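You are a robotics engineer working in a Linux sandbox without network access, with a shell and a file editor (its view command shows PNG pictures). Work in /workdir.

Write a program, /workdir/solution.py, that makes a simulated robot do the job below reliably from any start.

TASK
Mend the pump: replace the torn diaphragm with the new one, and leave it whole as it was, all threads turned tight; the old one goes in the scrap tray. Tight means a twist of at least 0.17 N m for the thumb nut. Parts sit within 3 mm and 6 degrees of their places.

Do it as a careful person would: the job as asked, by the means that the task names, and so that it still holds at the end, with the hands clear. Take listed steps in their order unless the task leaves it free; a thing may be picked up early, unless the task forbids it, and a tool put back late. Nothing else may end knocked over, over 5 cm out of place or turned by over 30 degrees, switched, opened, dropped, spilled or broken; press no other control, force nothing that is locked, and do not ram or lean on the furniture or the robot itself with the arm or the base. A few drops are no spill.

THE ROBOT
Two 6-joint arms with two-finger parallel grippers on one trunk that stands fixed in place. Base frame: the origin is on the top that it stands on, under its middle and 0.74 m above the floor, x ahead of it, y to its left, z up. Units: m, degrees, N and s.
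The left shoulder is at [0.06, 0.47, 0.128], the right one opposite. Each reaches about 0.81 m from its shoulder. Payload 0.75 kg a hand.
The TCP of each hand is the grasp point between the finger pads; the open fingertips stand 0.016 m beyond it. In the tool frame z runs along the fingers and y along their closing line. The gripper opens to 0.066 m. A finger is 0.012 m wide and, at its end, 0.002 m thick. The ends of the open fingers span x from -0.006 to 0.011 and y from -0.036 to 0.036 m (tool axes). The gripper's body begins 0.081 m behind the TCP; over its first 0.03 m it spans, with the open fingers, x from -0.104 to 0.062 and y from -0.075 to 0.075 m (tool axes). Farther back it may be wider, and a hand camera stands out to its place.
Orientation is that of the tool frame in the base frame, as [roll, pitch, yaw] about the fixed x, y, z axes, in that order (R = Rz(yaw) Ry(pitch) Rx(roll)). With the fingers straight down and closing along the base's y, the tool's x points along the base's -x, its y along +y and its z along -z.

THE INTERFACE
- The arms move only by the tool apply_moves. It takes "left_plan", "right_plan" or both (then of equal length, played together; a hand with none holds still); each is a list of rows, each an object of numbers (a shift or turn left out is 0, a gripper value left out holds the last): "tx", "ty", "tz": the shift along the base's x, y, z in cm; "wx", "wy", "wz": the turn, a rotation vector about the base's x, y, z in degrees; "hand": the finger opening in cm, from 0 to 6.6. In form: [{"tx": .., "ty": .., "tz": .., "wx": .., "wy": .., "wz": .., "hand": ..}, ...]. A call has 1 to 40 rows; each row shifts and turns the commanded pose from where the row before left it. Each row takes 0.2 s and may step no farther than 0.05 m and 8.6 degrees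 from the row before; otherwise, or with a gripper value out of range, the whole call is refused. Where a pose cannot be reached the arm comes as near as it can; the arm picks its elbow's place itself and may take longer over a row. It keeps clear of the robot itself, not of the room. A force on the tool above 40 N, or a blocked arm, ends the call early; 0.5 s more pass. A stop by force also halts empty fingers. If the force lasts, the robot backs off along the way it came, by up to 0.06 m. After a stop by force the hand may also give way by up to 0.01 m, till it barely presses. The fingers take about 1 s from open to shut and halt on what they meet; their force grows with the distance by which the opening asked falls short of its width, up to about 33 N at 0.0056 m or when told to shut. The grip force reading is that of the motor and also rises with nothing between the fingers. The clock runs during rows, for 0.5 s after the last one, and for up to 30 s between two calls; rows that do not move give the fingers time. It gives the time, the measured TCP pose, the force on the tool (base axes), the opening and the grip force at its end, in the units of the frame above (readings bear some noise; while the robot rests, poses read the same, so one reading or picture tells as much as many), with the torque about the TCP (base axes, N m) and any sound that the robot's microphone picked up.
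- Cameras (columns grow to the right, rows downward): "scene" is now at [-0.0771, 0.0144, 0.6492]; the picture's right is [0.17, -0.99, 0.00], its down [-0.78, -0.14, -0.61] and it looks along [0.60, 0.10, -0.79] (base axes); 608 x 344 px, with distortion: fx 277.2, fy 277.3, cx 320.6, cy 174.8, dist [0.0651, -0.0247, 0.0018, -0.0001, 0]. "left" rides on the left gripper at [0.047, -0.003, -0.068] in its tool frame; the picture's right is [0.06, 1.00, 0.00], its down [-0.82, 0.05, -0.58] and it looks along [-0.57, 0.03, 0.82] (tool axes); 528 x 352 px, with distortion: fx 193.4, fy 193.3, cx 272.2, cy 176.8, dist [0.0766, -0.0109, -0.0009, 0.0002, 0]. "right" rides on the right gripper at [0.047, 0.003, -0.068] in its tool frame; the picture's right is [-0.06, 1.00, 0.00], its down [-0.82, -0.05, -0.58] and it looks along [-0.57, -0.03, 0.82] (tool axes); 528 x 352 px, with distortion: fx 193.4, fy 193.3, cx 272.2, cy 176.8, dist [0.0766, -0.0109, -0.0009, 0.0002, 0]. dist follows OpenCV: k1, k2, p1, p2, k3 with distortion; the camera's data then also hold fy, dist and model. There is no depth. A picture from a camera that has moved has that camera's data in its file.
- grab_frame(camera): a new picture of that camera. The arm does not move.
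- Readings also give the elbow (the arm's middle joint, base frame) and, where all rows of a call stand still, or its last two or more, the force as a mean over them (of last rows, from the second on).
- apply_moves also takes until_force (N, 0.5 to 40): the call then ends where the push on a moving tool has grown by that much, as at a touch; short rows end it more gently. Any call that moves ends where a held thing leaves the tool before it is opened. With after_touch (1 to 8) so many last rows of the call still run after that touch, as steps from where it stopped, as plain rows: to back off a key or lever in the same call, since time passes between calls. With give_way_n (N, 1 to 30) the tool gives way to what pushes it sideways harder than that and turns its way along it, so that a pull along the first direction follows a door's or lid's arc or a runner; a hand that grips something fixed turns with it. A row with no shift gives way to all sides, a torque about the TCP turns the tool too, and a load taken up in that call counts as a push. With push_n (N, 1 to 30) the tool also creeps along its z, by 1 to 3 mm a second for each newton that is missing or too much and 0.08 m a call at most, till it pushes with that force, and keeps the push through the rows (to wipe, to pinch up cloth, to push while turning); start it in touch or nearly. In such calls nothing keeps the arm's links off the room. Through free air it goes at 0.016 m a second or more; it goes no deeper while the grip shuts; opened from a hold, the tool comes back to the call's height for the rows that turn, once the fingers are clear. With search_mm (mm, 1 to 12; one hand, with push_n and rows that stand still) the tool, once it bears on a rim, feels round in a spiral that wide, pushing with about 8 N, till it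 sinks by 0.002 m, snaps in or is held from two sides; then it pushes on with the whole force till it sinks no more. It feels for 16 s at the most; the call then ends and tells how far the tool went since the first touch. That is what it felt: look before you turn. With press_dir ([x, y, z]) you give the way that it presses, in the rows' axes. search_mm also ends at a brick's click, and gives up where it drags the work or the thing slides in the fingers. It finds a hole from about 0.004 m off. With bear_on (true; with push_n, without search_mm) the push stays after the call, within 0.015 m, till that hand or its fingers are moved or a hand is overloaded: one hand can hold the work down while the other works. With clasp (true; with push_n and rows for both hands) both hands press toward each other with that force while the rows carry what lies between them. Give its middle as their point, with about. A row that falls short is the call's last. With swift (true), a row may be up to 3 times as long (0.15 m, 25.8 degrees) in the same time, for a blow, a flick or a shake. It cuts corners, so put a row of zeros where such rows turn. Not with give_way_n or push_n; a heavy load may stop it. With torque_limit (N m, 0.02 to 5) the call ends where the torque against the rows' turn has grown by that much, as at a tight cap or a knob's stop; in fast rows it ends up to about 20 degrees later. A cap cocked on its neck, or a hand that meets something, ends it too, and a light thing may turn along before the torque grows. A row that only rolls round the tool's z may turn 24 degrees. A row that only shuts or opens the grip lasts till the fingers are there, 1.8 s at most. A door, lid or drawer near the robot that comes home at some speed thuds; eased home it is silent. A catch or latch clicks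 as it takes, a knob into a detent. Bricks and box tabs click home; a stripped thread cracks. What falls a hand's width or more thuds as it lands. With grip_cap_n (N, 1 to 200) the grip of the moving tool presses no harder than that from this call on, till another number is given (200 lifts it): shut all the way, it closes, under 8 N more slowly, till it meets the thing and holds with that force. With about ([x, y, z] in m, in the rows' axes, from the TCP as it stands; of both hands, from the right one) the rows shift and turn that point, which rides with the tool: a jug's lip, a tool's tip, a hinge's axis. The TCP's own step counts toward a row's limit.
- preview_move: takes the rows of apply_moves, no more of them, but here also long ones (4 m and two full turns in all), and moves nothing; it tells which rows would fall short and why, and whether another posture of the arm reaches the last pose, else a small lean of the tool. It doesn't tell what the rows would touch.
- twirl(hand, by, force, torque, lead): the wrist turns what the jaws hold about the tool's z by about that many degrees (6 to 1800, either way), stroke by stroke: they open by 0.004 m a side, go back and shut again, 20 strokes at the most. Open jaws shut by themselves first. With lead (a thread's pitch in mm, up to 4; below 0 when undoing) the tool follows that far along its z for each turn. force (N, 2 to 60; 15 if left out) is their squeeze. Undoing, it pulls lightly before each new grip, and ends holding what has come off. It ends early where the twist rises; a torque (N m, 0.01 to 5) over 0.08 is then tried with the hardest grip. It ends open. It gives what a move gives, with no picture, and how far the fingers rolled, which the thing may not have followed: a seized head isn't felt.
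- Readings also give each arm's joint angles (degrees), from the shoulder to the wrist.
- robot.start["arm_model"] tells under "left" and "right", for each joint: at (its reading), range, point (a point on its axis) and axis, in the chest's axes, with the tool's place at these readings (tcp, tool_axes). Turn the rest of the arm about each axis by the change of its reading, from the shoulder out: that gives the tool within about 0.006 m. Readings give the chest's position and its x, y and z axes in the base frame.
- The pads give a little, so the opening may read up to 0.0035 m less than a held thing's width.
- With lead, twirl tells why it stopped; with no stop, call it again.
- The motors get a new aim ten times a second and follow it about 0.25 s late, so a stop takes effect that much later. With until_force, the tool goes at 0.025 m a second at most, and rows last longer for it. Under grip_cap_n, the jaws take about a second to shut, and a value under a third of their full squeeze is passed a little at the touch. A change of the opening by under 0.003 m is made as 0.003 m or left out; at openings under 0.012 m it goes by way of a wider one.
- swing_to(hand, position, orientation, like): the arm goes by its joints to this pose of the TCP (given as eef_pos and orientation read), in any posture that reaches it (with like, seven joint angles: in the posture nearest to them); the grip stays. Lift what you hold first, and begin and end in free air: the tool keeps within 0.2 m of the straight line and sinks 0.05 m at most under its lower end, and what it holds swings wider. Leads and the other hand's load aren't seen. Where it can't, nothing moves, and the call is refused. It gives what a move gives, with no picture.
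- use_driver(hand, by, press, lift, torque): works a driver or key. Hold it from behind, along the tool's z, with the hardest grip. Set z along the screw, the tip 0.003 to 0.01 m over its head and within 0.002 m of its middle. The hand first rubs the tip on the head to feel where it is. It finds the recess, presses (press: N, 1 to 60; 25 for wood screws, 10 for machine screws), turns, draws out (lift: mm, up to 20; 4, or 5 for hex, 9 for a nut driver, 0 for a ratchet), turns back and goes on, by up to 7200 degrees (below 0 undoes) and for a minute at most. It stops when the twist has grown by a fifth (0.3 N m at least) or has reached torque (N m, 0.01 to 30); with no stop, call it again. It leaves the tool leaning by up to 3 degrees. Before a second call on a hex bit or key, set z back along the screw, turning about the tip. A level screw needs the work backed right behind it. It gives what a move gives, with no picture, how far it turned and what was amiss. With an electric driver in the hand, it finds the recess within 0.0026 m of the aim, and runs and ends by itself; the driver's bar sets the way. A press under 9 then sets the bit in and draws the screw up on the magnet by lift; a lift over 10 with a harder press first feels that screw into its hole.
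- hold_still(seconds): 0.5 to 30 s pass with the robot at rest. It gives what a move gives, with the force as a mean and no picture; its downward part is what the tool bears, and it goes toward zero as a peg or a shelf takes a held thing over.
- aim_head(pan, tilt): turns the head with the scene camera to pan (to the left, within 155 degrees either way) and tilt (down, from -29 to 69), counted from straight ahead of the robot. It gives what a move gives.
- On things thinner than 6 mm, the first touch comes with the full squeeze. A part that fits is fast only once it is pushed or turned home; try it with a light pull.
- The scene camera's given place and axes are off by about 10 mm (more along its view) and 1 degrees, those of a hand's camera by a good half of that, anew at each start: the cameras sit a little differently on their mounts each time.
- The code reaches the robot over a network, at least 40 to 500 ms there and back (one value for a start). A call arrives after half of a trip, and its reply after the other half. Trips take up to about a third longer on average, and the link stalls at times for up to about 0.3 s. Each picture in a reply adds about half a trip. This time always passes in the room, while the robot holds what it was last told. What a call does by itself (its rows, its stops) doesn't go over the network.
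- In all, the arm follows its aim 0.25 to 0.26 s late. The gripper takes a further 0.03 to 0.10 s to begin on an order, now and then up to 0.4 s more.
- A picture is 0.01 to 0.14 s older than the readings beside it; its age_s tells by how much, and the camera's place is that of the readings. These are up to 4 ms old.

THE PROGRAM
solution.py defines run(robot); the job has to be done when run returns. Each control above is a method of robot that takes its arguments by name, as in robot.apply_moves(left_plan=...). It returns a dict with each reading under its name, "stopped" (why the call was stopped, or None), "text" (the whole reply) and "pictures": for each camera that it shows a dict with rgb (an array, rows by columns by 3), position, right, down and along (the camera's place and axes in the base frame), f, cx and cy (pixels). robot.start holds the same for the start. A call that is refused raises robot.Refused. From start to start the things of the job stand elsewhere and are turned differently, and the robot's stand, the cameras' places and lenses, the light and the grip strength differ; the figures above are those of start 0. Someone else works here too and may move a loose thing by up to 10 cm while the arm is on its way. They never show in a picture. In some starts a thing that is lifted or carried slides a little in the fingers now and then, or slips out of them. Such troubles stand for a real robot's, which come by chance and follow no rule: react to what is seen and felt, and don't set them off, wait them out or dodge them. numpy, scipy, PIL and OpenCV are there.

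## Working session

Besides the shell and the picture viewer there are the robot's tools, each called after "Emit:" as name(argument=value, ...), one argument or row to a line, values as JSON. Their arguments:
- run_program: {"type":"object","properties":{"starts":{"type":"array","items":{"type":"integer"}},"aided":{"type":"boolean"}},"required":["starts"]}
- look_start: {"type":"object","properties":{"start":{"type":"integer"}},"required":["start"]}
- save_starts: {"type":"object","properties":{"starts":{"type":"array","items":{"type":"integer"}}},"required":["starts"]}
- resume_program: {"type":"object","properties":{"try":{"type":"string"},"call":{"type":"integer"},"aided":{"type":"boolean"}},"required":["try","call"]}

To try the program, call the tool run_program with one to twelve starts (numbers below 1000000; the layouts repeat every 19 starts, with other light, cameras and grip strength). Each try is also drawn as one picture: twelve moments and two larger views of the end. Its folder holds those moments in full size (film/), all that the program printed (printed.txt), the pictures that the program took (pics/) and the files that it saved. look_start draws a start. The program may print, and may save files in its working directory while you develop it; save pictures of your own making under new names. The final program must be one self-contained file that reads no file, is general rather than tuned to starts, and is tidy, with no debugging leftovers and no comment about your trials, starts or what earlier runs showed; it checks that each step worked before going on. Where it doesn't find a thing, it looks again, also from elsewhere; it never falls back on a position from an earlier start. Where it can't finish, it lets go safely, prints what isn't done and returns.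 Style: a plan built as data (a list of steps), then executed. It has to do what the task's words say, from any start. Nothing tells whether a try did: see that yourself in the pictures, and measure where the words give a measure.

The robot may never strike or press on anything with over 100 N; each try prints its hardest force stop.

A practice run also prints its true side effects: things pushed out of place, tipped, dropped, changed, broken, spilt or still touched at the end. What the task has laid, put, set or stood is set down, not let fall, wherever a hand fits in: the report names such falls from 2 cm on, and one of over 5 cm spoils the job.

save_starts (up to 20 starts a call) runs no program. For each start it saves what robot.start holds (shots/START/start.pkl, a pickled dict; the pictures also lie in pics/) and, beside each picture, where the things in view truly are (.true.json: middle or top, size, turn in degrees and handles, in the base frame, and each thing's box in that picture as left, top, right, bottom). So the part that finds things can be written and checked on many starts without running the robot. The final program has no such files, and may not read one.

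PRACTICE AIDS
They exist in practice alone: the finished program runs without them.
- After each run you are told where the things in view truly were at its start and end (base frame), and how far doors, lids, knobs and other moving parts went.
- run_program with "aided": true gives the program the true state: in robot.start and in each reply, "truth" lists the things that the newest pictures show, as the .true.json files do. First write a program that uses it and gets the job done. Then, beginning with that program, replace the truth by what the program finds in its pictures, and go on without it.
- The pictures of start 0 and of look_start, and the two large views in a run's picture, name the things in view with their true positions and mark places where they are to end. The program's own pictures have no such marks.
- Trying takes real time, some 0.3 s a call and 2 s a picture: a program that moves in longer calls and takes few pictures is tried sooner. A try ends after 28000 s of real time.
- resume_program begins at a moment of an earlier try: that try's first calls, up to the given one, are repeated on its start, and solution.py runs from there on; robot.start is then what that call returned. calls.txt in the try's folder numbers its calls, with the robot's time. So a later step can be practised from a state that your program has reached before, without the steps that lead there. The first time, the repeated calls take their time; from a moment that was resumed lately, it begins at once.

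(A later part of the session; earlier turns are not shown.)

Emit:
resume_program(
  try="007_start0",
  call=23,
  aided=true,
)

```text
start 0: the program ran to its end; ended at 535 s after 12 calls; force stops 0; side effects: none; picture: runs/008_start0/film.png
truly, at the start (base frame, m): new diaphragm middle [0.237, -0.078, 0.006], turned 163.0 degrees; valve head middle [0.152, 0.095, 0.124], turned 45.0 degrees; thumb nut middle [0.152, 0.069, 0.146], turned 45.0 degrees; thumb nut middle [0.152, 0.122, 0.146], turned 45.0 degrees; torn diaphragm middle [0.152, 0.095, 0.104], turned 45.0 degrees; mend scrap top [0.401, 0.158, 0.004], turned 76.0 degrees; scrap tray middle [0.401, 0.158, 0.015], turned 76.0 degrees
truly, at the end (base frame, m): new diaphragm middle [0.237, -0.078, 0.006], turned 163.0 degrees; valve head middle [0.152, 0.095, 0.124], turned 45.0 degrees; thumb nut middle [0.152, 0.069, 0.146], turned 45.0 degrees; thumb nut middle [0.152, 0.122, 0.151], turned -5.0 degrees; torn diaphragm middle [0.152, 0.095, 0.104], turned 45.0 degrees; mend scrap top [0.401, 0.158, 0.004], turned 76.0 degrees; scrap tray middle [0.401, 0.158, 0.015], turned 76.0 degrees; repair leaflet middle [-0.219, 0.074, 0.133], turned 51.0 degrees
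twirl t 295.0 p [151.8  119.69 163.05] [-0.44 -1.57  0.05 -0.62 -0.15 -0.71] F [ 0.9 -1.8  1. ] M [ 0.05 -0.03 -0.01] gap 0.0353 0.1  ['fingers rolled: -540.0', 'strokes: 4']
     [([0.152, 0.069, 0.146], 45.0, 0), ([0.152, 0.122, 0.151], -178.0, 0)]
twirl t 343.1 p [152.34 121.35 163.98] [ 0.09  0.09  0.98 -0.45 -0.19 -1.77] F [0.3 0.3 0. ] M [ 0.01 -0.06 -0.01] gap 0.0353 0.0  ['fingers rolled: -540.0', 'strokes: 4']
     [([0.152, 0.069, 0.146], 45.0, 0), ([0.152, 0.122, 0.151], -1.0, 0)]
twirl t 390.8 p [151.92 120.4  167.24] [-0.33 -0.87  4.24 -0.66 -0.23 -2.52] F [-0.6 -0.8  1.3] M [ 0.11 -0.01 -0.01] gap 0.0353 0.0  ['fingers rolled: -540.0', 'strokes: 4']
     [([0.152, 0.069, 0.146], 45.0, 0), ([0.152, 0.121, 0.151], 179.0, 0)]
twirl t 438.8 p [152.27 120.37 169.39] [ 0.03 -0.89  6.39 -0.69 -0.38 -3.39] F [ 0.4 -1.1  0.8] M [ 0.09  0.02 -0.04] gap 0.0353 0.0  ['fingers rolled: -540.0', 'strokes: 4']
     [([0.152, 0.069, 0.146], 45.0, 0), ([0.152, 0.121, 0.151], -4.0, 0)]
twirl t 486.8 p [151.84 120.78 172.54] [-0.4  -0.48  9.54 -0.37 -0.49 -4.45] F [ 0.1 -0.5  0.6] M [ 0.1  -0.01 -0.03] gap 0.0353 0.2  ['fingers rolled: -540.0', 'strokes: 4']
     [([0.152, 0.069, 0.146], 45.0, 0), ([0.152, 0.122, 0.151], 176.0, 0)]
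twirl t 534.8 p [151.85 120.81 174.52] [-0.4  -0.45 11.52 -0.4  -0.28 -5.37] F [0.4 0.6 0.5] M [-0.03 -0.04 -0.01] gap 0.0353 0.0  ['fingers rolled: -540.0', 'strokes: 4']
     [([0.152, 0.069, 0.146], 45.0, 0), ([0.152, 0.122, 0.151], -5.0, 0)]
```

```bash
cd /workdir; ls; ls dev runs; wc -l dev/*.py; cat solution.py
```

```text
dev
mont.py
pics
runs
shots
solution.py
start0
dev:
__pycache__
arm.py
ba1.pkl
ba1.py
devlib.py
exp.py
geo.py
kin.py
t1.pkl
t1.py
t2.py
t3.py
t4.pkl
t4.py
t5.pkl
t5.py
track.py
zoom.py

runs:
002_start3
003_start3
004_start0
005_start0
005_start12
005_start16
006_start11
006_start12
006_start15
006_start16
006_start18
007_start0
008_start0
  138 dev/arm.py
   50 dev/ba1.py
   28 dev/devlib.py
   26 dev/exp.py
   31 dev/geo.py
   26 dev/kin.py
   33 dev/t1.py
   22 dev/t2.py
   20 dev/t3.py
   39 dev/t4.py
   43 dev/t5.py
  139 dev/track.py
   13 dev/zoom.py
  608 total
import sys; sys.path.insert(0,'/workdir/dev')
from exp import *
def tr(a,name): print('    ',[(t['centre'],t['yaw'],t['tilt']) for t in truth(a.log[-1],name)])
def run(robot):
    a,C=restore(robot,'/workdir/runs/007_start0/log.pkl')
    try:
        P=C.pump(); n=carry(P,np.array([.0185,.0185,0])); T=frame(n+[0,0,.163],a.pose[:3,:3])
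        for i in range(6):
            r=robot.twirl(hand=a.hand,by=-540,force=15,lead=-0.8); a.read(r); a.rebase(); show(a,'twirl',T)
            a.shot('twirl'); tr(a,'thumb nut')
            if a.gap<.026: break
        if a.gap<.026:
            a.move(shifted(a.pose,dz=.02),still=2); show(a,'lift'); a.shot('lift'); tr(a,'thumb nut')
    finally: save(a,C)
```

```bash
cd /workdir/dev; cat geo.py kin.py track.py
```

```text
import numpy as np, cv2
from scipy.spatial.transform import Rotation as Rot
def frame(p=(0,0,0),R=None):
    T=np.eye(4); T[:3,3]=p
    if R is not None: T[:3,:3]=R
    return T
def rz(deg):
    c,s=np.cos(np.radians(deg)),np.sin(np.radians(deg)); return np.array([[c,-s,0],[s,c,0],[0,0,1.]])
def inv(T):
    return frame(-T[:3,:3].T@T[:3,3],T[:3,:3].T)
def twist(x):
    return frame(x[:3],cv2.Rodrigues(np.asarray(x[3:6],float))[0])
def untwist(T):
    return np.r_[T[:3,3],Rot.from_matrix(T[:3,:3]).as_rotvec()]
def carry(T,P):
    return P@T[:3,:3].T+T[:3,3]
def cam_frame(pic):
    R=np.array([pic['right'],pic['down'],pic['along']],float).T
    return frame(pic['position'],Rot.from_matrix(R).as_matrix())
def tool_frame(r,h):
    return frame(r[h+'_eef_pos'],Rot.from_euler('xyz',r[h+'_orientation'],degrees=True).as_matrix())
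def project(pic,P):
    z=np.maximum(P[...,2],1e-3)
    x,y=np.clip(P[...,0]/z,-1.9,1.9),np.clip(P[...,1]/z,-1.5,1.5)
    k1,k2,p1,p2,k3=pic['dist']; r2=x*x+y*y
    g=1+r2*(k1+r2*(k2+r2*k3))
    return np.stack([pic['f']*(x*g+2*p1*x*y+p2*(r2+2*x*x))+pic['cx'],pic['fy']*(y*g+p1*(r2+2*y*y)+2*p2*x*y)+pic['cy']],-1)
def rays(pic,uv):
    K=np.array([[pic['f'],0,pic['cx']],[0,pic['fy'],pic['cy']],[0,0,1.]])
    n=cv2.undistortPoints(np.asarray(uv,float).reshape(-1,1,2),K,np.asarray(pic['dist'],float)).reshape(-1,2)
    return np.c_[n,np.ones(len(n))]
from geo import *
JOINTS=[0,1,3,4,5,6]
class Chain:
    def __init__(self,start,hand):
        m=start['arm_model'][hand]; chest=frame(start['chest position'],np.array(start['chest axes']).T)
        self.q0=np.radians(m['at'])[JOINTS]; self.range=np.radians(m['range'])[JOINTS]
        self.points=carry(chest,np.array(m['point'])[JOINTS])
        ax=np.array(m['axis'])[JOINTS]@chest[:3,:3].T; self.axes=ax/np.linalg.norm(ax,axis=1)[:,None]
        self.tool0=chest@frame(m['tcp'],Rot.from_matrix(np.array(m['tool_axes']).T).as_matrix())
    def links(self,q):
        T=np.eye(4); pts=[]; axes=[]
        for p,a,d in zip(self.points,self.axes,q-self.q0):
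            pts.append(carry(T,p)); axes.append(T[:3,:3]@a)
            R=cv2.Rodrigues(a*d)[0]; T=T@frame(p-R@p,R)
        return T@self.tool0,np.array(pts),np.array(axes)
    def fk(self,q): return self.links(q)[0]
    def jac(self,q):
        T,p,a=self.links(q); return T,np.vstack([np.cross(a,T[:3,3]-p).T,a.T])
    def ik(self,T,q):
        q=np.array(q,float)
        for _ in range(30):
            A,J=self.jac(q); e=np.r_[T[:3,3]-A[:3,3],Rot.from_matrix(T[:3,:3]@A[:3,:3].T).as_rotvec()]
            dq=np.linalg.solve(J.T@J+1e-6*np.eye(6),J.T@e); q+=dq*min(1,0.4/(np.abs(dq).max()+1e-12))
            if np.abs(dq).max()<1e-6: break
        return q
def joints(r,h): return np.radians(r[h+'_joint angles'])[JOINTS]
from geo import *
from scipy.spatial import cKDTree
EYE3=np.eye(3)
class Shape:
    """Boxes, cylinders and flat marks with the edge points a camera may see on them."""
    def __init__(self):
        self.boxes,self.cyls,self.rows,self.sides=[],[],[],[]
        self.names=[]
    def _edge(self,name,p,t,n1,n2,round_=0.0,crease=True):
        n=len(p); self.names.append(name)
        self.rows.append(np.c_[p,np.broadcast_to(t,(n,3)),np.broadcast_to(n1,(n,3)),np.broadcast_to(n2,(n,3)),np.full(n,round_),np.full(n,float(crease)),np.full(n,len(self.names)-1)])
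        self._table=None
    def box(self,name,hx,hy,z0,z1,round_=0.0,counts=(14,14,5),use='tbv',crease='tbv',at=(0,0)):
        c=np.array([at[0],at[1],(z0+z1)/2]); h=np.array([hx,hy,(z1-z0)/2])
        self.boxes.append((c,h))
        for a in range(3):
            b,d=(a+1)%3,(a+2)%3
            u=(np.arange(counts[a])+1)/(counts[a]+1)*2-1
            for sb in (-1,1):
                for sd in (-1,1):
                    n1,n2=sb*EYE3[b],sd*EYE3[d]
                    kind='v' if a==2 else 't' if (n1+n2)[2]>0 else 'b'
                    if kind in use:
                        p=c+n1*(h[b]-round_)+n2*(h[d]-round_)+u[:,None]*EYE3[a]*h[a]
                        self._edge(name+kind,p,EYE3[a],n1,n2,round_,kind in crease)
        return self
    def ring(self,name,c,r,normal,count,wall=0):
        a=np.arange(count)*2*np.pi/count; k=int(np.argmax(np.abs(normal)))
        u,v=EYE3[(k+1)%3],EYE3[(k+2)%3]
        out=np.cos(a)[:,None]*u+np.sin(a)[:,None]*v
        self._edge(name,np.asarray(c)+r*out,np.cross(EYE3[k],out),normal,out if wall else normal)
        return self
    def cyl(self,name,c,r,half,axis=2,count=32,side=4,use='tbv'):
        c=np.array(c,float); e=EYE3[axis]
        self.cyls.append((c,r,half,axis))
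        if 't' in use: self.ring(name+'t',c+e*half,r,e,count,1)
        if 'b' in use: self.ring(name+'b',c-e*half,r,-e,count,1)
        if 'v' in use:
            self.names+= [name+'v']*2; self.sides.append((c,r,half,axis,side,len(self.names)-2))
        return self
    def line(self,name,a,b,normal,count):
        a,b=np.array(a,float),np.array(b,float); u=(np.arange(count)+1)/(count+1)
        self._edge(name,a+u[:,None]*(b-a),(b-a)/np.linalg.norm(b-a),normal,normal)
        return self
    def outline(self,eye):
        if self._table is None: self._table=np.vstack(self.rows)
        A=self._table; p,t,n1,n2,rd=A[:,:3],A[:,3:6],A[:,6:9],A[:,9:12],A[:,12:13]
        v=eye-p; v/=np.linalg.norm(v,axis=1)[:,None]
        f1,f2=(v*n1).sum(1)>0,(v*n2).sum(1)>0
        m=np.cross(t,v); m/=np.linalg.norm(m,axis=1)[:,None]+1e-9
        m*=np.where((m*(n1+n2)).sum(1)<0,-1,1)[:,None]
        both=f1&f2
        P=[p+rd*np.where(both[:,None],(n1+n2)*0.707,m)]; T=[t]; ok=[(f1^f2)|(both&(A[:,13]>0))]; ids=[A[:,14].astype(int)]
        for c,r,half,axis,n,i in self.sides:
            e=EYE3[axis]; w=(eye-c)*(1-e); d=np.linalg.norm(w)+1e-9; w/=d
            co=min(r/d,1); u=((np.arange(n)+1)/(n+1)*2-1)[:,None]*half*e
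            for k,s in enumerate((-1,1)):
                P.append(c+r*(co*w+s*np.sqrt(1-co*co)*np.cross(e,w))+u); T.append(np.tile(e,(n,1)))
                ok.append(np.full(n,d>1.5*r)); ids.append(np.full(n,i+k))
        return np.vstack(P),np.vstack(T),np.concatenate(ok),np.concatenate(ids)
    def hides(self,eye,P,grow=-0.0004):
        """Which of the points lie behind or in this shape, seen from the eye."""
        d=P-eye; d=np.where(np.abs(d)<1e-9,1e-9,d); hid=np.zeros(len(P),bool)
        end=1-0.0012/np.linalg.norm(d,axis=1)
        for c,h in self.boxes:
            a,b=(c-h-grow-eye)/d,(c+h+grow-eye)/d
            t0,t1=np.minimum(a,b).max(1),np.maximum(a,b).min(1)
            hid|=(t0<t1)&(t0<end)&(t1>0)
        for c,r,half,k in self.cyls:
            flat=1-EYE3[k]; o=eye-c
            A,B,C=(d*d)@flat,d@(o*flat),(o*o)@flat-(r+grow)**2
            D=B*B-A*C; s=np.sqrt(np.maximum(D,0))
            a,b=(-half-grow-o[k])/d[:,k],(half+grow-o[k])/d[:,k]
            t0,t1=np.maximum((-B-s)/A,np.minimum(a,b)),np.minimum((-B+s)/A,np.maximum(a,b))
            hid|=(D>0)&(t0<t1)&(t0<end)&(t1>0)
        return hid

def edge_offsets(img,uv,nrm,reach):
    s=np.arange(-reach-1.5,reach+1.51,0.5); tan=nrm[:,::-1]*[1,-1]
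    prof=0
    for k in (-1,0,1):
        q=((uv+k*tan)[:,None]+s[None,:,None]*nrm[:,None]).astype(np.float32)
        prof=prof+cv2.remap(img,q[...,0],q[...,1],cv2.INTER_CUBIC,borderMode=cv2.BORDER_REPLICATE)/3
    g=np.linalg.norm(prof[:,2:]-prof[:,:-2],axis=2); s=s[1:-1]
    peak=np.zeros_like(g,bool); peak[:,1:-1]=(g[:,1:-1]>=g[:,:-2])&(g[:,1:-1]>g[:,2:])
    score=np.where(peak,np.sqrt(g)*np.exp(-0.5*(s/(0.8*reach))**2),0)
    j=np.clip(score.argmax(1),1,len(s)-2); i=np.arange(len(uv))
    a,b,c=g[i,j-1],g[i,j],g[i,j+1]
    off=s[j]+0.5*np.clip(0.5*(a-c)/np.minimum(a-2*b+c,-1e-6),-1,1)
    bright=np.sign((prof[i,j+2]-prof[i,j]).sum(1))
    return off,np.where(score.max(1)>0,b,0),bright

def samples(pic,shape,T,others=(),mask=None,apart=2.5):
    """Visible edge points of a shape at pose T (camera frame)."""
    eye=inv(T)[:3,3]
    P,t,ok,ids=shape.outline(eye)
    C=carry(T,P); uv=project(pic,C); H,W=pic['rgb'].shape[:2]
    ok&=(C[:,2]>0.015)&(uv[:,0]>3)&(uv[:,0]<W-4)&(uv[:,1]>3)&(uv[:,1]<H-4)
    idx=np.flatnonzero(ok)
    idx=idx[~shape.hides(eye,P[idx])]
    for o,To in others:
        Ti=inv(To); idx=idx[~o.hides(Ti[:3,3],carry(Ti,C[idx]),0.0005)]
    if mask is not None:
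        idx=idx[mask[uv[idx,1].round().astype(int),uv[idx,0].round().astype(int)]==0]
    d=project(pic,carry(T,P[idx]+1e-4*t[idx]))-uv[idx]
    ln=np.linalg.norm(d,axis=1); good=ln>0.25e-4*pic['f']/C[idx,2]
    idx,d=idx[good],d[good]/ln[good,None]
    return idx,P[idx],uv[idx],d[:,::-1]*[1,-1],ids[idx]

def prep(pic):
    if 'img' not in pic:
        pic['img']=cv2.GaussianBlur(pic['rgb'].astype(np.float32),(0,0),0.6)
    return pic['img']

def fit(pic,shape,T,others=(),mask=None,reaches=(6,4,3,2,1.5,1.5),sigma=(0.01,0.1)):
    img=prep(pic); T0=T; W0=np.repeat(1/np.square(sigma),3)
    for reach in reaches:
        idx,P,uv,nrm,ids=samples(pic,shape,T,others,mask)
        if len(idx)<8: return T,0,None
        off,g,br=edge_offsets(img,uv,nrm,reach)
        J=np.stack([((project(pic,carry(T@twist(e*1e-4),P))-uv)*nrm).sum(1)*1e4 for e in np.eye(6)],1)
        w0=np.clip((g-2)/10,0,1); x=np.zeros(6); x0=untwist(inv(T0)@T)
        for c in (1.5,0.8,0.5,0.5):
            r=off-J@x; w=w0/(1+(r/max(c*reach*0.6,0.4))**2)**2
            Hs=J.T@(J*w[:,None])
            x=np.linalg.solve(Hs+np.diag(W0),J.T@(w*off)-W0*x0)
        T=T@twist(x)
    r=off-J@x
    return T,np.mean((np.abs(r)<0.8)&(g>4)),dict(idx=idx,uv=uv,nrm=nrm,r=r,g=g,ids=ids,w=w,off=off,H=Hs,br=br)

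def draw(pic,infos,s=3,box=None,gamma=0.8):
    im=(255*(pic['rgb'][:,:,::-1]/255.)**gamma).astype(np.uint8)
    im=cv2.resize(im,None,fx=s,fy=s,interpolation=cv2.INTER_CUBIC)
    for I in infos:
        if I is None: continue
        for u,r,g in zip(I['uv'],I['r'],I['g']):
            cv2.circle(im,tuple(((u+.5)*s).astype(int)),1,(255,0,255) if abs(r)<.8 and g>4 else (0,0,255) if g>4 else (255,255,0),-1)
    if box: im=im[box[1]*s:box[3]*s,box[0]*s:box[2]*s]
    return im
```

```bash
cd /workdir/dev; cat arm.py ba1.py exp.py
```

```text
from kin import *
from track import *
from scipy.optimize import least_squares
PLAY=np.radians([0.15,0.90,0.47,0.11,0.15,0.10])
def down(yaw,tilt=0):
    return rz(yaw)@cv2.Rodrigues(np.array([0,-np.radians(tilt),0]))[0]@np.diag([-1.,1,-1])
def rotvec(R): return Rot.from_matrix(R).as_rotvec()
def between(A,B,u):
    return frame(A[:3,3]+u*(B[:3,3]-A[:3,3]),cv2.Rodrigues(u*rotvec(B[:3,:3]@A[:3,:3].T))[0]@A[:3,:3])
def apart(A,B): return np.r_[A[:3,3]-B[:3,3],rotvec(A[:3,:3]@B[:3,:3].T)]
def shifted(T,dx=0,dy=0,dz=0): return frame(T[:3,3]+[dx,dy,dz],T[:3,:3])
def finger_points(gap,s):
    y=s*gap/2
    return np.array([(.0088,y,.016),(-.00105,y,.016),(-.02317,y+s*.00619,-.045),(.00883,y+s*.0017,.016),(.01704,y+s*.0199,-.025)])
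def fingers(gap):
    S=Shape(); n=np.array([1,0,-1.])
    for s in (-1,1):
        p=finger_points(gap,s)
        S.line('tip',p[0],p[1],n,8).line('far',p[1],p[2],n,40).line('ridge',p[3],p[4],n,30)
    return S
class Arm:
    def __init__(self,robot,hand):
        self.robot,self.hand=robot,hand; st=robot.start
        self.chain=Chain(st,hand); self.dq=np.zeros(6); self.dc=np.zeros(6)
        self.mount0=frame([0.047,-0.003 if hand=='left' else 0.003,-0.068],Rot.from_euler('xyz',[-35.15,0,86.6 if hand=='left' else 93.4],degrees=True).as_matrix())
        self.read(st); self.qc=self.q.copy(); self.log=[]; self.way=np.zeros(6); self.trace=[]
        self.s=np.r_[np.zeros(12),PLAY]; self.P=np.diag(np.r_[[.004]*3,[.008]*3,np.radians([.1,.3,.3,.15,.15,.1]),np.radians([.03,.1,.07,.03,.03,.03])]**2)
    def read(self,r):
        h=self.hand; q=joints(r,h); self.reply=r
        self.q=(q+self.chain.ik(tool_frame(r,h),q))/2
        self.gap=r[h+'_finger_gap']; self.force=np.array(r[h+'_force']); self.torque=np.array(r[h+'_torque'])
    @property
    def pose(self): return self.chain.fk(self.q+self.dq)
    @property
    def mount(self): return self.mount0@twist(self.dc)
    @property
    def cam(self): return self.pose@self.mount
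    def lead(self,q):
        T,J=self.chain.jac(q); B=np.eye(6); B[3:,3:]=T[:3,:3]
        return np.hstack([np.linalg.solve(J.T@J+1e-5*np.eye(6),J.T@B),np.eye(6)])
    def rebase(self):
        self.qc=self.q.copy(); self.s[:6]=0; self.way[:]=0
        self.P[:6]=0; self.P[:,:6]=0; self.P[:6,:6]=np.diag(np.r_[[.003]*3,[.006]*3]**2)
    def send(self,path,grip=None,still=1,learn=True,slack=1.0,**kw):
        rows=[]; T=self.chain.fk(self.qc); way=np.zeros(6); qc=self.qc; before=self.q; ref=self.q.copy()
        off=self.qc-self.q-self.lead(self.q)@self.s[:12]
        for q in path:
            d=q-ref; moving=np.abs(d)>np.radians(0.025)
            way=np.where(moving,np.sign(d),way); ref=np.where(moving,q,ref)
            off=np.where(moving,way*self.s[12:]*slack,off); qc=ref+off+self.lead(ref)@self.s[:12]
            N=self.chain.fk(qc); e=apart(N,T); T=N
            rows.append(dict(zip(('tx','ty','tz','wx','wy','wz'),np.r_[e[:3]*100,np.degrees(e[3:])].tolist())))
        rows+=[{'tx':0.0} for _ in range(still)]
        if grip is not None:
            for r in rows: r['hand']=grip*100
        r=self.robot.apply_moves(**{self.hand+'_plan':rows},**kw); self.read(r); self.qc=qc
        self.way=np.where(way!=0,way,self.way)
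        if learn and not r['stopped'] and len(path): self.learn(before,way)
        self.trace.append(dict(q=self.q.copy(),qc=qc.copy(),goal=ref,way=way,s=self.s.copy(),F=self.force,M=self.torque,learn=learn))
        return r
    def learn(self,before,way):
        far=np.abs(self.q-before).max()
        self.P+=np.diag(np.r_[[min(.0005,.0001+.03*far)]*3,[.0001+.001*far]*3,[.0001+.004*far]*6,(.005+.15*min(far,1))*PLAY]**2)
        G=self.lead(self.q); o=self.qc-self.q
        for j in np.flatnonzero(way):
            h=np.r_[G[j],way[j]*np.eye(6)[j]]; r=o[j]-h@self.s
            if abs(self.q[j]-before[j])>np.radians(.08) or r*way[j]>0:
                k=self.P@h/(h@self.P@h+np.radians(.05)**2); self.s+=k*r; self.P-=np.outer(k,h@self.P)
        self.s[12:]=np.clip(self.s[12:],.5*PLAY,1.6*PLAY)
    def line(self,T,step=0.03,turn=6.5):
        A=self.pose; e=apart(T,A); n=int(max(1,np.ceil(np.linalg.norm(e[:3])/step),np.ceil(np.degrees(np.linalg.norm(e[3:]))/turn)))
        q=self.q+self.dq; path=[]
        for k in range(n):
            q=self.chain.ik(between(A,T,(k+1)/n),q); path.append(q-self.dq)
        return path
    def move(self,T,step=0.03,**kw): return self.send(self.line(T,step),**kw)
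    def miss(self,T): return apart(self.pose,T)*np.r_[[1e3]*3,[57.3]*3]
    def nudge(self,T,tol,**kw):
        A,J=self.chain.jac(self.q+self.dq); e=apart(T,A)/tol; J=J/tol[:,None]; best=None
        for fixed in ((),(1,),(2,),(1,2)):
            free=[j for j in range(6) if j not in fixed]; d=np.zeros(6)
            d[free]=np.linalg.lstsq(J[:,free],e,rcond=None)[0]
            cost=np.sum((J@d-e)**2)+sum(np.sum((J[:,j]*np.radians(.12 if d[j]*self.way[j]<=0 else .05))**2) for j in (1,2) if j in free)
            if best is None or cost<best[0]: best=(cost,d)
        return self.send([self.q+best[1]],still=2,**kw)
    def settle(self,T,xy=.0004,z=.001,rot=.3,tries=6):
        tol=np.r_[xy,xy,z,[np.radians(rot)]*3]
        for k in range(tries):
            if np.linalg.norm(apart(T,self.pose)/tol)<1.4: break
            self.nudge(T,tol)
        return k
    def shot(self,tag=''):
        r=self.robot.grab_frame(camera=self.hand); pic=r['pictures'][self.hand]
        self.log.append(dict(tag=tag,pic=dict(pic),q=self.q.copy(),gap=self.gap,dq=self.dq.copy(),dc=self.dc.copy(),hand=self.hand,truth=r.get('truth')))
        return pic
    def mask(self,pic,margin=3):
        H,W=pic['rgb'].shape[:2]; m=np.zeros((H,W),np.uint8); Ti=inv(self.mount)
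        for s in (-1,1):
            a,b,c,r,d=project(pic,carry(Ti,finger_points(self.gap,s))); side=0 if s<0 else W
            c=b+(c-b)*(H-b[1])/(c[1]-b[1]); k=r+(d-r)*min(35/max(d[1]-r[1],1),3)
            cv2.fillPoly(m,[np.array([r,a,b,c,(side,H),(side,k[1]-8),k]).round().astype(np.int32)],1)
        return cv2.dilate(m,np.ones((2*margin+1,2*margin+1),np.uint8))

class Calib:
    def __init__(self,arm,pump):
        self.arm=arm; self.p0=np.array(pump); self.x=np.zeros(15); self.views=[]; self.fing=[]
        self.sig=np.r_[.015,.012,.012,.04,.04,.04,[.005]*3,[.008]*3,.0005,.0005,.005]
    def pump(self,x=None):
        p=self.p0+(self.x if x is None else x)[12:]; return frame([p[0],p[1],0],rz(np.degrees(p[2])))
    def cam(self,x,q): return self.arm.chain.fk(q+x[:6])@self.arm.mount0@twist(x[6:12])
    def solve(self):
        a=self.arm
        def res(x):
            o=[x/self.sig]
            for T,L in self.fing: o.append(L@untwist(inv(T)@inv(a.mount0@twist(x[6:12]))))
            for q,T,L in self.views: o.append(L@untwist(inv(T)@inv(self.cam(x,q))@self.pump(x)))
            return np.concatenate(o)
        r=least_squares(res,self.x,x_scale=self.sig); self.x=r.x; self.cov=np.linalg.inv(r.jac.T@r.jac); a.dq,a.dc=self.x[:6],self.x[6:12]
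    def see_fingers(self,pic):
        a=self.arm; rng=np.random.default_rng(0); best=None; S=fingers(a.gap)
        for j in range(40):
            T,q,I=fit(pic,S,inv(a.mount@twist(np.r_[rng.normal(size=3)*.004*(j>0),0,0,0])),reaches=(12,8,6,4,3,2,1.5),sigma=(.01,.005))
            if best is None or q>best[1]: best=(T,q,I)
            if q>.9: break
        T,q,I=best; self.fing.append((T,np.linalg.cholesky(I['H']+np.eye(6)).T)); self.solve(); return q
    def see_pump(self,pic,S,need=.7):
        a=self.arm; rng=np.random.default_rng(0); best=None; m=a.mask(pic)
        for j in range(40):
            x=rng.multivariate_normal(self.x,self.cov*2) if j else self.x
            T,q,I=fit(pic,S,inv(self.cam(x,a.q))@self.pump(x),mask=m,reaches=(10,8,6,4,3,2,1.5,1.5) if len(self.views)<2 else (4,3,2,1.5,1.5))
            if best is None or q>best[1]: best=(T,q,I)
            if q>need: break
        T,q,I=best
        if q>need-.1:
            r=(inv(T)@inv(a.mount))[:3,3]; B=np.eye(6); B[:3,3:]=np.cross(np.eye(3),r).T*-1
            C=np.linalg.inv(I['H']+np.eye(6))+B@np.diag(np.r_[[.0004]*3,[.0015]*3]**2)@B.T
            self.views.append((a.q.copy(),T,np.linalg.cholesky(np.linalg.inv(C)).T)); self.solve()
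        return best
import pickle,sys
from track import *
np.set_printoptions(precision=4,suppress=True,linewidth=200)
D0=dict(a=.075,b=.055,zp=.012,d=.04,e=.029,zc=.034,c=.023,zb=.074,rm=.017,h=.027,hy=.027,hd=.027,s=.0185,rn=.012,zn=.144,zt=.155,rb=.006,rh=.0027,zd=.098,zh=.110,zht=.138)
def build(D):
    S=Shape()
    S.box('plate',D['a'],D['b'],0,D['zp'],0.001,(30,22,2),use='tb')
    S.box('clamp',D['d'],D['e'],D['zp'],D['zc'],0.002,(16,12,4),crease='b')
    S.cyl('motor',(0,0,(D['zc']+D['zb'])/2),D['rm'],(D['zb']-D['zc'])/2,use='v',side=8)
    S.box('body',D['c'],D['c'],D['zb'],D['zd'],0.0015,(12,12,5),crease='')
    S.box('dia',D['hd'],D['hd'],D['zd'],D['zh'],0,(14,14,2))
    S.box('head',D['h'],D['hy'],D['zh'],D['zht'],0,(14,14,7),use='tv')
    for s in (-1,1):
        S.cyl('port',(s*.038,0,.124),.006,.011,0,use='')
        S.cyl('nut',(s*D['s'],s*D['s'],(D['zn']+D['zt'])/2),D['rn'],(D['zt']-D['zn'])/2)
        S.cyl('boss',(s*D['s'],s*D['s'],(D['zn']+.138)/2),D['rb'],(D['zn']-.138)/2,use='v',side=2)
        S.ring('hole',(s*D['s'],s*D['s'],D['zt']),D['rh'],EYE3[2],12)
    return S
def fmask(pic):
    m=np.zeros(pic['rgb'].shape[:2],np.uint8)
    cv2.fillPoly(m,[np.array([(208,132),(211,158),(130,352),(0,352),(0,176)]),np.array([(336,138),(331,162),(402,352),(528,352),(528,195)])],1)
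    return m
if __name__=='__main__':
    L=pickle.load(open('/workdir/runs/004_start0/log.pkl','rb'))['log'][:19]
    Tp=frame([.152,.095,0],rz(45)); S=build(D0); Ts=[]
    rng=np.random.default_rng(0)
    for k,l in enumerate(L):
        pic=l['pic']; best=None
        for j in range(12):
            x=np.array([-.005,.002,-.002,-.013,-.015,.008])+(rng.normal(size=6)*[.002,.003,.003,.015,.015,.015] if j else 0)
            T,q,I=fit(pic,S,inv(cam_frame(pic)@twist(x))@Tp,mask=fmask(pic),reaches=(8,6,4,3,2,1.5,1.5))
            if best is None or q>best[1]: best=(T,q,I)
        Ts.append(best[0]); x=untwist(inv(cam_frame(pic))@Tp@inv(best[0])); print(k,round(best[1],2),x[:3]*1e3,np.degrees(x[3:]))
    D=dict(D0); free=[k for k in D if k not in('hd','zh')]
    for it in range(6):
        S=build(D); Sd=[build({**D,k:D[k]+1e-4}) for k in free]; Hh=np.eye(len(free))/.002**2; bb=np.zeros(len(free)); infos=[]
        for k,l in enumerate(L):
            pic=l['pic']; T,q,I=fit(pic,S,Ts[k],mask=fmask(pic),reaches=(2.5,2,2)); Ts[k]=T; infos.append(I)
            eye=inv(T)[:3,3]; P=S.outline(eye)[0][I['idx']]; uv=project(pic,carry(T,P))
            J=np.stack([((project(pic,carry(T@twist(e*1e-4),P))-uv)*I['nrm']).sum(1)*1e4 for e in np.eye(6)],1)
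            K=np.stack([((project(pic,carry(T,s.outline(eye)[0][I['idx']]))-uv)*I['nrm']).sum(1)*1e4 for s in Sd],1)
            w=I['w'][:,None]; K=K-J@np.linalg.solve(J.T@(J*w),J.T@(K*w)); Hh+=K.T@(K*w); bb+=K.T@(I['r']*w[:,0])
        dx=np.linalg.solve(Hh,bb)
        for k,v in zip(free,dx): D[k]+=v
    print({k:round(v*1e3,2) for k,v in D.items()})
    nm=np.concatenate([np.array(S.names)[I['ids']] for I in infos]); r=np.concatenate([I['r']*I['br'] for I in infos]); g=np.concatenate([I['g'] for I in infos])
    for n in sorted(set(nm)):
        m=nm==n; print(n,m.sum(),'inl %.2f'%np.mean((abs(r[m])<.8)&(g[m]>4)),'bias %.2f mad %.2f g %.0f'%(np.median(r[m]),np.median(abs(r[m])),np.median(g[m])))
    pickle.dump((D,Ts),open('ba1.pkl','wb'))
    cv2.imwrite('/tmp/m.png',np.vstack([np.hstack([draw(L[k]['pic'],[infos[k]],3,(180,0,356,260)) for k in row]) for row in ((1,2,3),(9,13,15))]))
from arm import *
import pickle
from ba1 import build,D0
np.set_printoptions(precision=2,suppress=True,linewidth=200)
D=dict(D0,a=.0745,b=.0545,zc=.036,c=.024,zb=.074,zh=.1087,e=.0295,zt=.1545); FULL=build(D)
def truth(r,name): return [t for t in r['truth'] if t['name']==name]
def show(a,tag,T=None):
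    r=a.reply; h=a.hand; P=a.pose
    extra=[l for l in r['text'].split('\n') if not l.startswith(('left','right','chest','head pan','time_s'))]
    print(tag,'t',r['time_s'],'p',P[:3,3]*1e3,'' if T is None else a.miss(T),'F',a.force,'M',a.torque,'gap',a.gap,r[h+'_gripper_force'],r['stopped'] or '',extra or '')
def setup(robot):
    st=robot.start; t=truth(st,'valve head')[0]; c=np.array(t['centre'])*[1,1,0]
    h='left' if c[1]>0 else 'right'; sg=1 if h=='left' else -1
    a=Arm(robot,h); C=Calib(a,[c[0],c[1],np.radians(t['yaw'])]); sh=np.array([.06,sg*.47,0]); az=np.degrees(np.arctan2(*(c-sh)[1::-1]))
    for k,(yaw,back,z) in enumerate(((0,.03,.24),(60,.03,.2),(-40,.04,.2),(0,.05,.19))):
        y=az+yaw*sg; d=np.array([np.cos(np.radians(y)),np.sin(np.radians(y)),0])
        T=frame(c-d*back+[0,0,z],down(y)); a.move(T,still=2); pic=a.shot('cal')
        if k==0: print('fingers',C.see_fingers(pic))
        print('pump',C.see_pump(pic,FULL)[1],a.miss(T),np.degrees(a.dq),a.dc[:3]*1e3)
    return a,C,az
def save(a,C): pickle.dump(dict(log=a.log,trace=a.trace,start=a.robot.start,x=C.x,p0=C.p0,hand=a.hand,s=a.s,P=a.P,qc=a.qc,way=a.way,views=C.views,fing=C.fing),open('log.pkl','wb'))
def restore(robot,path):
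    d=pickle.load(open(path,'rb')); cur=robot.start
    class R: start=d['start']
    a=Arm(R,d['hand']); a.robot=robot; C=Calib(a,d['p0']); C.x=d['x']; C.views=d['views']; C.fing=d['fing']; C.solve(); a.read(cur); a.s=d['s']; a.P=d['P']; a.qc=d['qc']; a.way=d['way']
    return a,C
```

```bash
cd /workdir/runs; cat 007_start0/calls.txt | cut -c1-200; cat 007_start0/printed.txt | cut -c1-330; cat 008_start0/printed.txt | cut -c1-330
```

```text
1 3.4 s apply_moves
2 3.5 s grab_frame
3 6.7 s apply_moves
4 6.8 s grab_frame
5 11.1 s apply_moves
6 11.2 s grab_frame
7 13.7 s apply_moves
8 13.8 s grab_frame
9 15.2 s apply_moves
10 16.4 s apply_moves
11 16.5 s grab_frame
12 18.0 s apply_moves
13 19.2 s apply_moves
14 19.3 s grab_frame
15 20.7 s apply_moves
16 21.9 s apply_moves
17 22.0 s grab_frame
18 97.7 s twirl
19 97.8 s grab_frame
20 170.4 s twirl
21 170.5 s grab_frame
22 247.2 s twirl
23 247.3 s grab_frame
fingers 0.9551282051282052
pump 0.8354755784061697 [-4.63 -6.   -1.28 -0.76 -0.48 -0.2 ] [ 1.1  -0.04 -0.58 -0.6  -1.04  0.54] [-0.27  0.5  -2.02]
pump 0.8121827411167513 [-0.16  0.16 -0.11  0.18 -0.4  -0.35] [ 0.97 -0.16 -0.39 -0.45 -1.34  0.47] [-0.37  0.76 -2.06]
pump 0.8530183727034121 [ 1.03 -0.76 -1.44  0.01  0.53 -0.1 ] [ 0.99 -0.18 -0.3  -0.54 -1.4   0.4 ] [-0.27  0.85 -2.09]
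pump 0.7986111111111112 [-0.39  1.25  0.57 -0.08 -0.18 -0.13] [ 1.01 -0.21 -0.25 -0.56 -1.44  0.34] [-0.29  0.86 -2.09]
move t 15.2 p [152.87 121.36 189.42] [ 0.63  0.11 -0.58 -0.09  0.11  0.2 ] F [-1.4  4.5 -2.1] M [-0.1  -0.04  0.  ] gap 0.0361 0.0  
settle1 t 16.4 p [152.37 121.12 190.2 ] [ 0.13 -0.13  0.2   0.06 -0.27 -0.18] F [-1.2  4.2 -2. ] M [-0.12  0.    0.  ] gap 0.0361 0.1  
0.8536585365853658 vision vs model [ 0.29 -0.22 -0.28  0.13  0.09  0.05]
move t 18.0 p [151.39 121.23 169.67] [-0.85 -0.01 -0.33 -0.24 -0.01  0.13] F [-0.6 -0.7  0.7] M [0.02 0.   0.01] gap 0.0361 0.1  
settle1 t 19.2 p [152.05 121.51 169.57] [-0.19  0.26 -0.43 -0.19 -0.    0.13] F [-0.5 -0.4  1.5] M [-0.03  0.08  0.02] gap 0.0361 0.0  
0.8448753462603878 vision vs model [ 0.19 -0.22 -0.55  0.19  0.04  0.07]
move t 20.7 p [152.66 121.15 158.84] [ 0.43 -0.09  0.84  0.04  0.05 -0.26] F [-0.2 -0.5  2.6] M [0.14 0.02 0.01] gap 0.0361 0.1  
settle1 t 21.9 p [152.44 121.52 157.83] [ 0.2   0.27 -0.17  0.04  0.05 -0.21] F [ 1.  -0.3  2.6] M [0.1  0.04 0.  ] gap 0.0361 0.0  
0.8559077809798271 vision vs model [-0.1  -0.12 -0.34  0.19  0.02 -0.03]
twirl t 97.7 p [151.6  118.92 156.99] [ -0.64  -2.33  -1.01  -0.37  -1.32 148.86] F [1.  0.  0.1] M [-0.02  0.01  0.02] gap 0.0365 0.0  ['fingers rolled: -871.0', 'strokes: 7']
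time_s: 97.7
left_eef_pos: [0.1542, 0.126, 0.1548]
left_orientation: [178.8, 2.2, -106.6]
left_force: [1.0, 0.0, 0.1]
left_mean force: [0.05, -0.44, -0.04]
left_torque: [-0.02, 0.01, 0.02]
left_finger_gap: 0.0365
left_gripper_force: 0.0
left_joint angles: [74.8, 2.7, 0.0, 100.9, -0.2, 78.9, 148.2]
left_elbow: [0.0789, 0.399, 0.4251]
right_eef_pos: [0.3002, -0.4702, 0.3259]
right_orientation: [179.9, -0.6, 179.9]
right_force: [-0.4, 0.1, 0.4]
right_mean force: [0.11, -0.07, -0.1]
right_torque: [0.01, -0.01, 0.02]
right_finger_gap: 0.0661
right_gripper_force: 0.1
right_joint angles: [-0.1, -19.2, 0.0, 90.8, 0.1, 109.1, 0.0]
right_elbow: [0.0181, -0.4699, 0.431]
chest position: [0.0001, 0.0001, 0.1282]
chest axes: [[1.0, 0.0, 0.0], [0.0, 1.0, 0.0], [0.0, 0.0, 1.0]]
head pan, tilt: [9.9, 52.2]
fingers rolled: -871.0
strokes: 7
{'stopped': None, 'time_s': 97.7, 'chest position': [0.0001, 0.0001, 0.1282], 'chest axes': [[1.0, 0.0, 0.0], [0.0, 1.0, 0.0], [0.0, 0.0, 1.0]], 'head pan, tilt': [9.9, 52.2], 'fingers rolled': -871.0, 'strokes': 7, 'pictures': {}}
[{'name': 'thumb nut', 'centre': [0.152, 0.069, 0.146], 'size': [0.024, 0.023, 0.017], 'yaw': 45.0, 'tilt': 0, 'foot_top_z': [0.138, 0.155]}, {'name': 'thumb nut', 'centre': [0.152, 0.122, 0.148], 'size': [0.024, 0.023, 0.017], 'yaw': 179.0, 'tilt': 0, 'foot_top_z': [0.14, 0.157]}]
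twirl t 170.4 p [152.85 122.73 158.  ] [  0.61   1.48  -0.     0.57  -1.85 150.67] F [0.  0.2 0.2] M [ 0.   -0.04  0.  ] gap 0.0555 0.0  ['fingers rolled: -720.0', 'strokes: 5']
time_s: 170.4
left_eef_pos: [0.1554, 0.1298, 0.1561]
left_orientation: [178.2, 2.6, -104.8]
left_force: [0.0, 0.2, 0.2]
left_mean force: [-0.12, -0.22, -0.02]
left_torque: [0.0, -0.04, 0.0]
left_finger_gap: 0.0555
left_gripper_force: 0.0
left_joint angles: [74.2, 2.5, 0.0, 101.0, 0.3, 79.7, 149.3]
left_elbow: [0.0799, 0.4, 0.425]
right_eef_pos: [0.3002, -0.4702, 0.3259]
right_orientation: [179.9, -0.6, 179.9]
right_force: [0.2, -0.5, -0.2]
right_mean force: [-0.09, -0.03, 0.15]
right_torque: [0.0, -0.02, 0.01]
right_finger_gap: 0.0661
right_gripper_force: 0.2
right_joint angles: [-0.1, -19.2, 0.0, 90.8, 0.1, 109.1, 0.0]
right_elbow: [0.0181, -0.4699, 0.431]
chest position: [0.0001, 0.0001, 0.1282]
chest axes: [[1.0, 0.0, 0.0], [0.0, 1.0, 0.0], [0.0, 0.0, 1.0]]
head pan, tilt: [9.9, 52.2]
fingers rolled: -720.0
strokes: 5
{'stopped': None, 'time_s': 170.4, 'chest position': [0.0001, 0.0001, 0.1282], 'chest axes': [[1.0, 0.0, 0.0], [0.0, 1.0, 0.0], [0.0, 0.0, 1.0]], 'head pan, tilt': [9.9, 52.2], 'fingers rolled': -720.0, 'strokes': 5, 'pictures': {}}
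[{'name': 'thumb nut', 'centre': [0.152, 0.069, 0.146], 'size': [0.024, 0.023, 0.017], 'yaw': 45.0, 'tilt': 0, 'foot_top_z': [0.138, 0.155]}, {'name': 'thumb nut', 'centre': [0.152, 0.122, 0.15], 'size': [0.024, 0.023, 0.017], 'yaw': -177.0, 'tilt': 0, 'foot_top_z': [0.141, 0.158]}]
twirl t 247.2 p [152.29 121.75 160.59] [  0.05   0.5    2.59   0.93  -2.31 148.58] F [-1.2  2.2 -0.9] M [-0.07 -0.07  0.04] gap 0.0353 0.1  ['fingers rolled: -900.0', 'strokes: 6']
time_s: 247.2
left_eef_pos: [0.1547, 0.1288, 0.1586]
left_orientation: [177.8, 2.9, -106.9]
left_force: [-1.2, 2.2, -0.9]
left_mean force: [-0.28, 1.72, -1.5]
left_torque: [-0.07, -0.07, 0.04]
left_finger_gap: 0.0353
left_gripper_force: 0.1
left_joint angles: [74.3, 2.8, 0.0, 100.1, 0.3, 80.7, 147.3]
left_elbow: [0.08, 0.3992, 0.4249]
right_eef_pos: [0.3002, -0.4702, 0.3259]
right_orientation: [179.9, -0.6, 179.9]
right_force: [0.5, -0.6, 0.3]
right_mean force: [0.22, -0.04, -0.08]
right_torque: [-0.01, 0.02, -0.05]
right_finger_gap: 0.0661
right_gripper_force: 0.0
right_joint angles: [-0.1, -19.2, 0.0, 90.8, 0.1, 109.1, 0.0]
right_elbow: [0.0181, -0.4699, 0.431]
chest position: [0.0001, 0.0001, 0.1282]
chest axes: [[1.0, 0.0, 0.0], [0.0, 1.0, 0.0], [0.0, 0.0, 1.0]]
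head pan, tilt: [9.9, 52.2]
fingers rolled: -900.0
strokes: 6
{'stopped': None, 'time_s': 247.2, 'chest position': [0.0001, 0.0001, 0.1282], 'chest axes': [[1.0, 0.0, 0.0], [0.0, 1.0, 0.0], [0.0, 0.0, 1.0]], 'head pan, tilt': [9.9, 52.2], 'fingers rolled': -900.0, 'strokes': 6, 'pictures': {}}
[{'name': 'thumb nut', 'centre': [0.152, 0.069, 0.146], 'size': [0.024, 0.023, 0.017], 'yaw': 45.0, 'tilt': 0, 'foot_top_z': [0.138, 0.155]}, {'name': 'thumb nut', 'centre': [0.152, 0.122, 0.151], 'size': [0.024, 0.023, 0.017], 'yaw': 1.0, 'tilt': 0, 'foot_top_z': [0.143, 0.16]}]
twirl t 295.0 p [151.8  119.69 163.05] [-0.44 -1.57  0.05 -0.62 -0.15 -0.71] F [ 0.9 -1.8  1. ] M [ 0.05 -0.03 -0.01] gap 0.0353 0.1  ['fingers rolled: -540.0', 'strokes: 4']
     [([0.152, 0.069, 0.146], 45.0, 0), ([0.152, 0.122, 0.151], -178.0, 0)]
twirl t 343.1 p [152.34 121.35 163.98] [ 0.09  0.09  0.98 -0.45 -0.19 -1.77] F [0.3 0.3 0. ] M [ 0.01 -0.06 -0.01] gap 0.0353 0.0  ['fingers rolled: -540.0', 'strokes: 4']
     [([0.152, 0.069, 0.146], 45.0, 0), ([0.152, 0.122, 0.151], -1.0, 0)]
twirl t 390.8 p [151.92 120.4  167.24] [-0.33 -0.87  4.24 -0.66 -0.23 -2.52] F [-0.6 -0.8  1.3] M [ 0.11 -0.01 -0.01] gap 0.0353 0.0  ['fingers rolled: -540.0', 'strokes: 4']
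     [([0.152, 0.069, 0.146], 45.0, 0), ([0.152, 0.121, 0.151], 179.0, 0)]
twirl t 438.8 p [152.27 120.37 169.39] [ 0.03 -0.89  6.39 -0.69 -0.38 -3.39] F [ 0.4 -1.1  0.8] M [ 0.09  0.02 -0.04] gap 0.0353 0.0  ['fingers rolled: -540.0', 'strokes: 4']
     [([0.152, 0.069, 0.146], 45.0, 0), ([0.152, 0.121, 0.151], -4.0, 0)]
twirl t 486.8 p [151.84 120.78 172.54] [-0.4  -0.48  9.54 -0.37 -0.49 -4.45] F [ 0.1 -0.5  0.6] M [ 0.1  -0.01 -0.03] gap 0.0353 0.2  ['fingers rolled: -540.0', 'strokes: 4']
     [([0.152, 0.069, 0.146], 45.0, 0), ([0.152, 0.122, 0.151], 176.0, 0)]
twirl t 534.8 p [151.85 120.81 174.52] [-0.4  -0.45 11.52 -0.4  -0.28 -5.37] F [0.4 0.6 0.5] M [-0.03 -0.04 -0.01] gap 0.0353 0.0  ['fingers rolled: -540.0', 'strokes: 4']
     [([0.152, 0.069, 0.146], 45.0, 0), ([0.152, 0.122, 0.151], -5.0, 0)]
```

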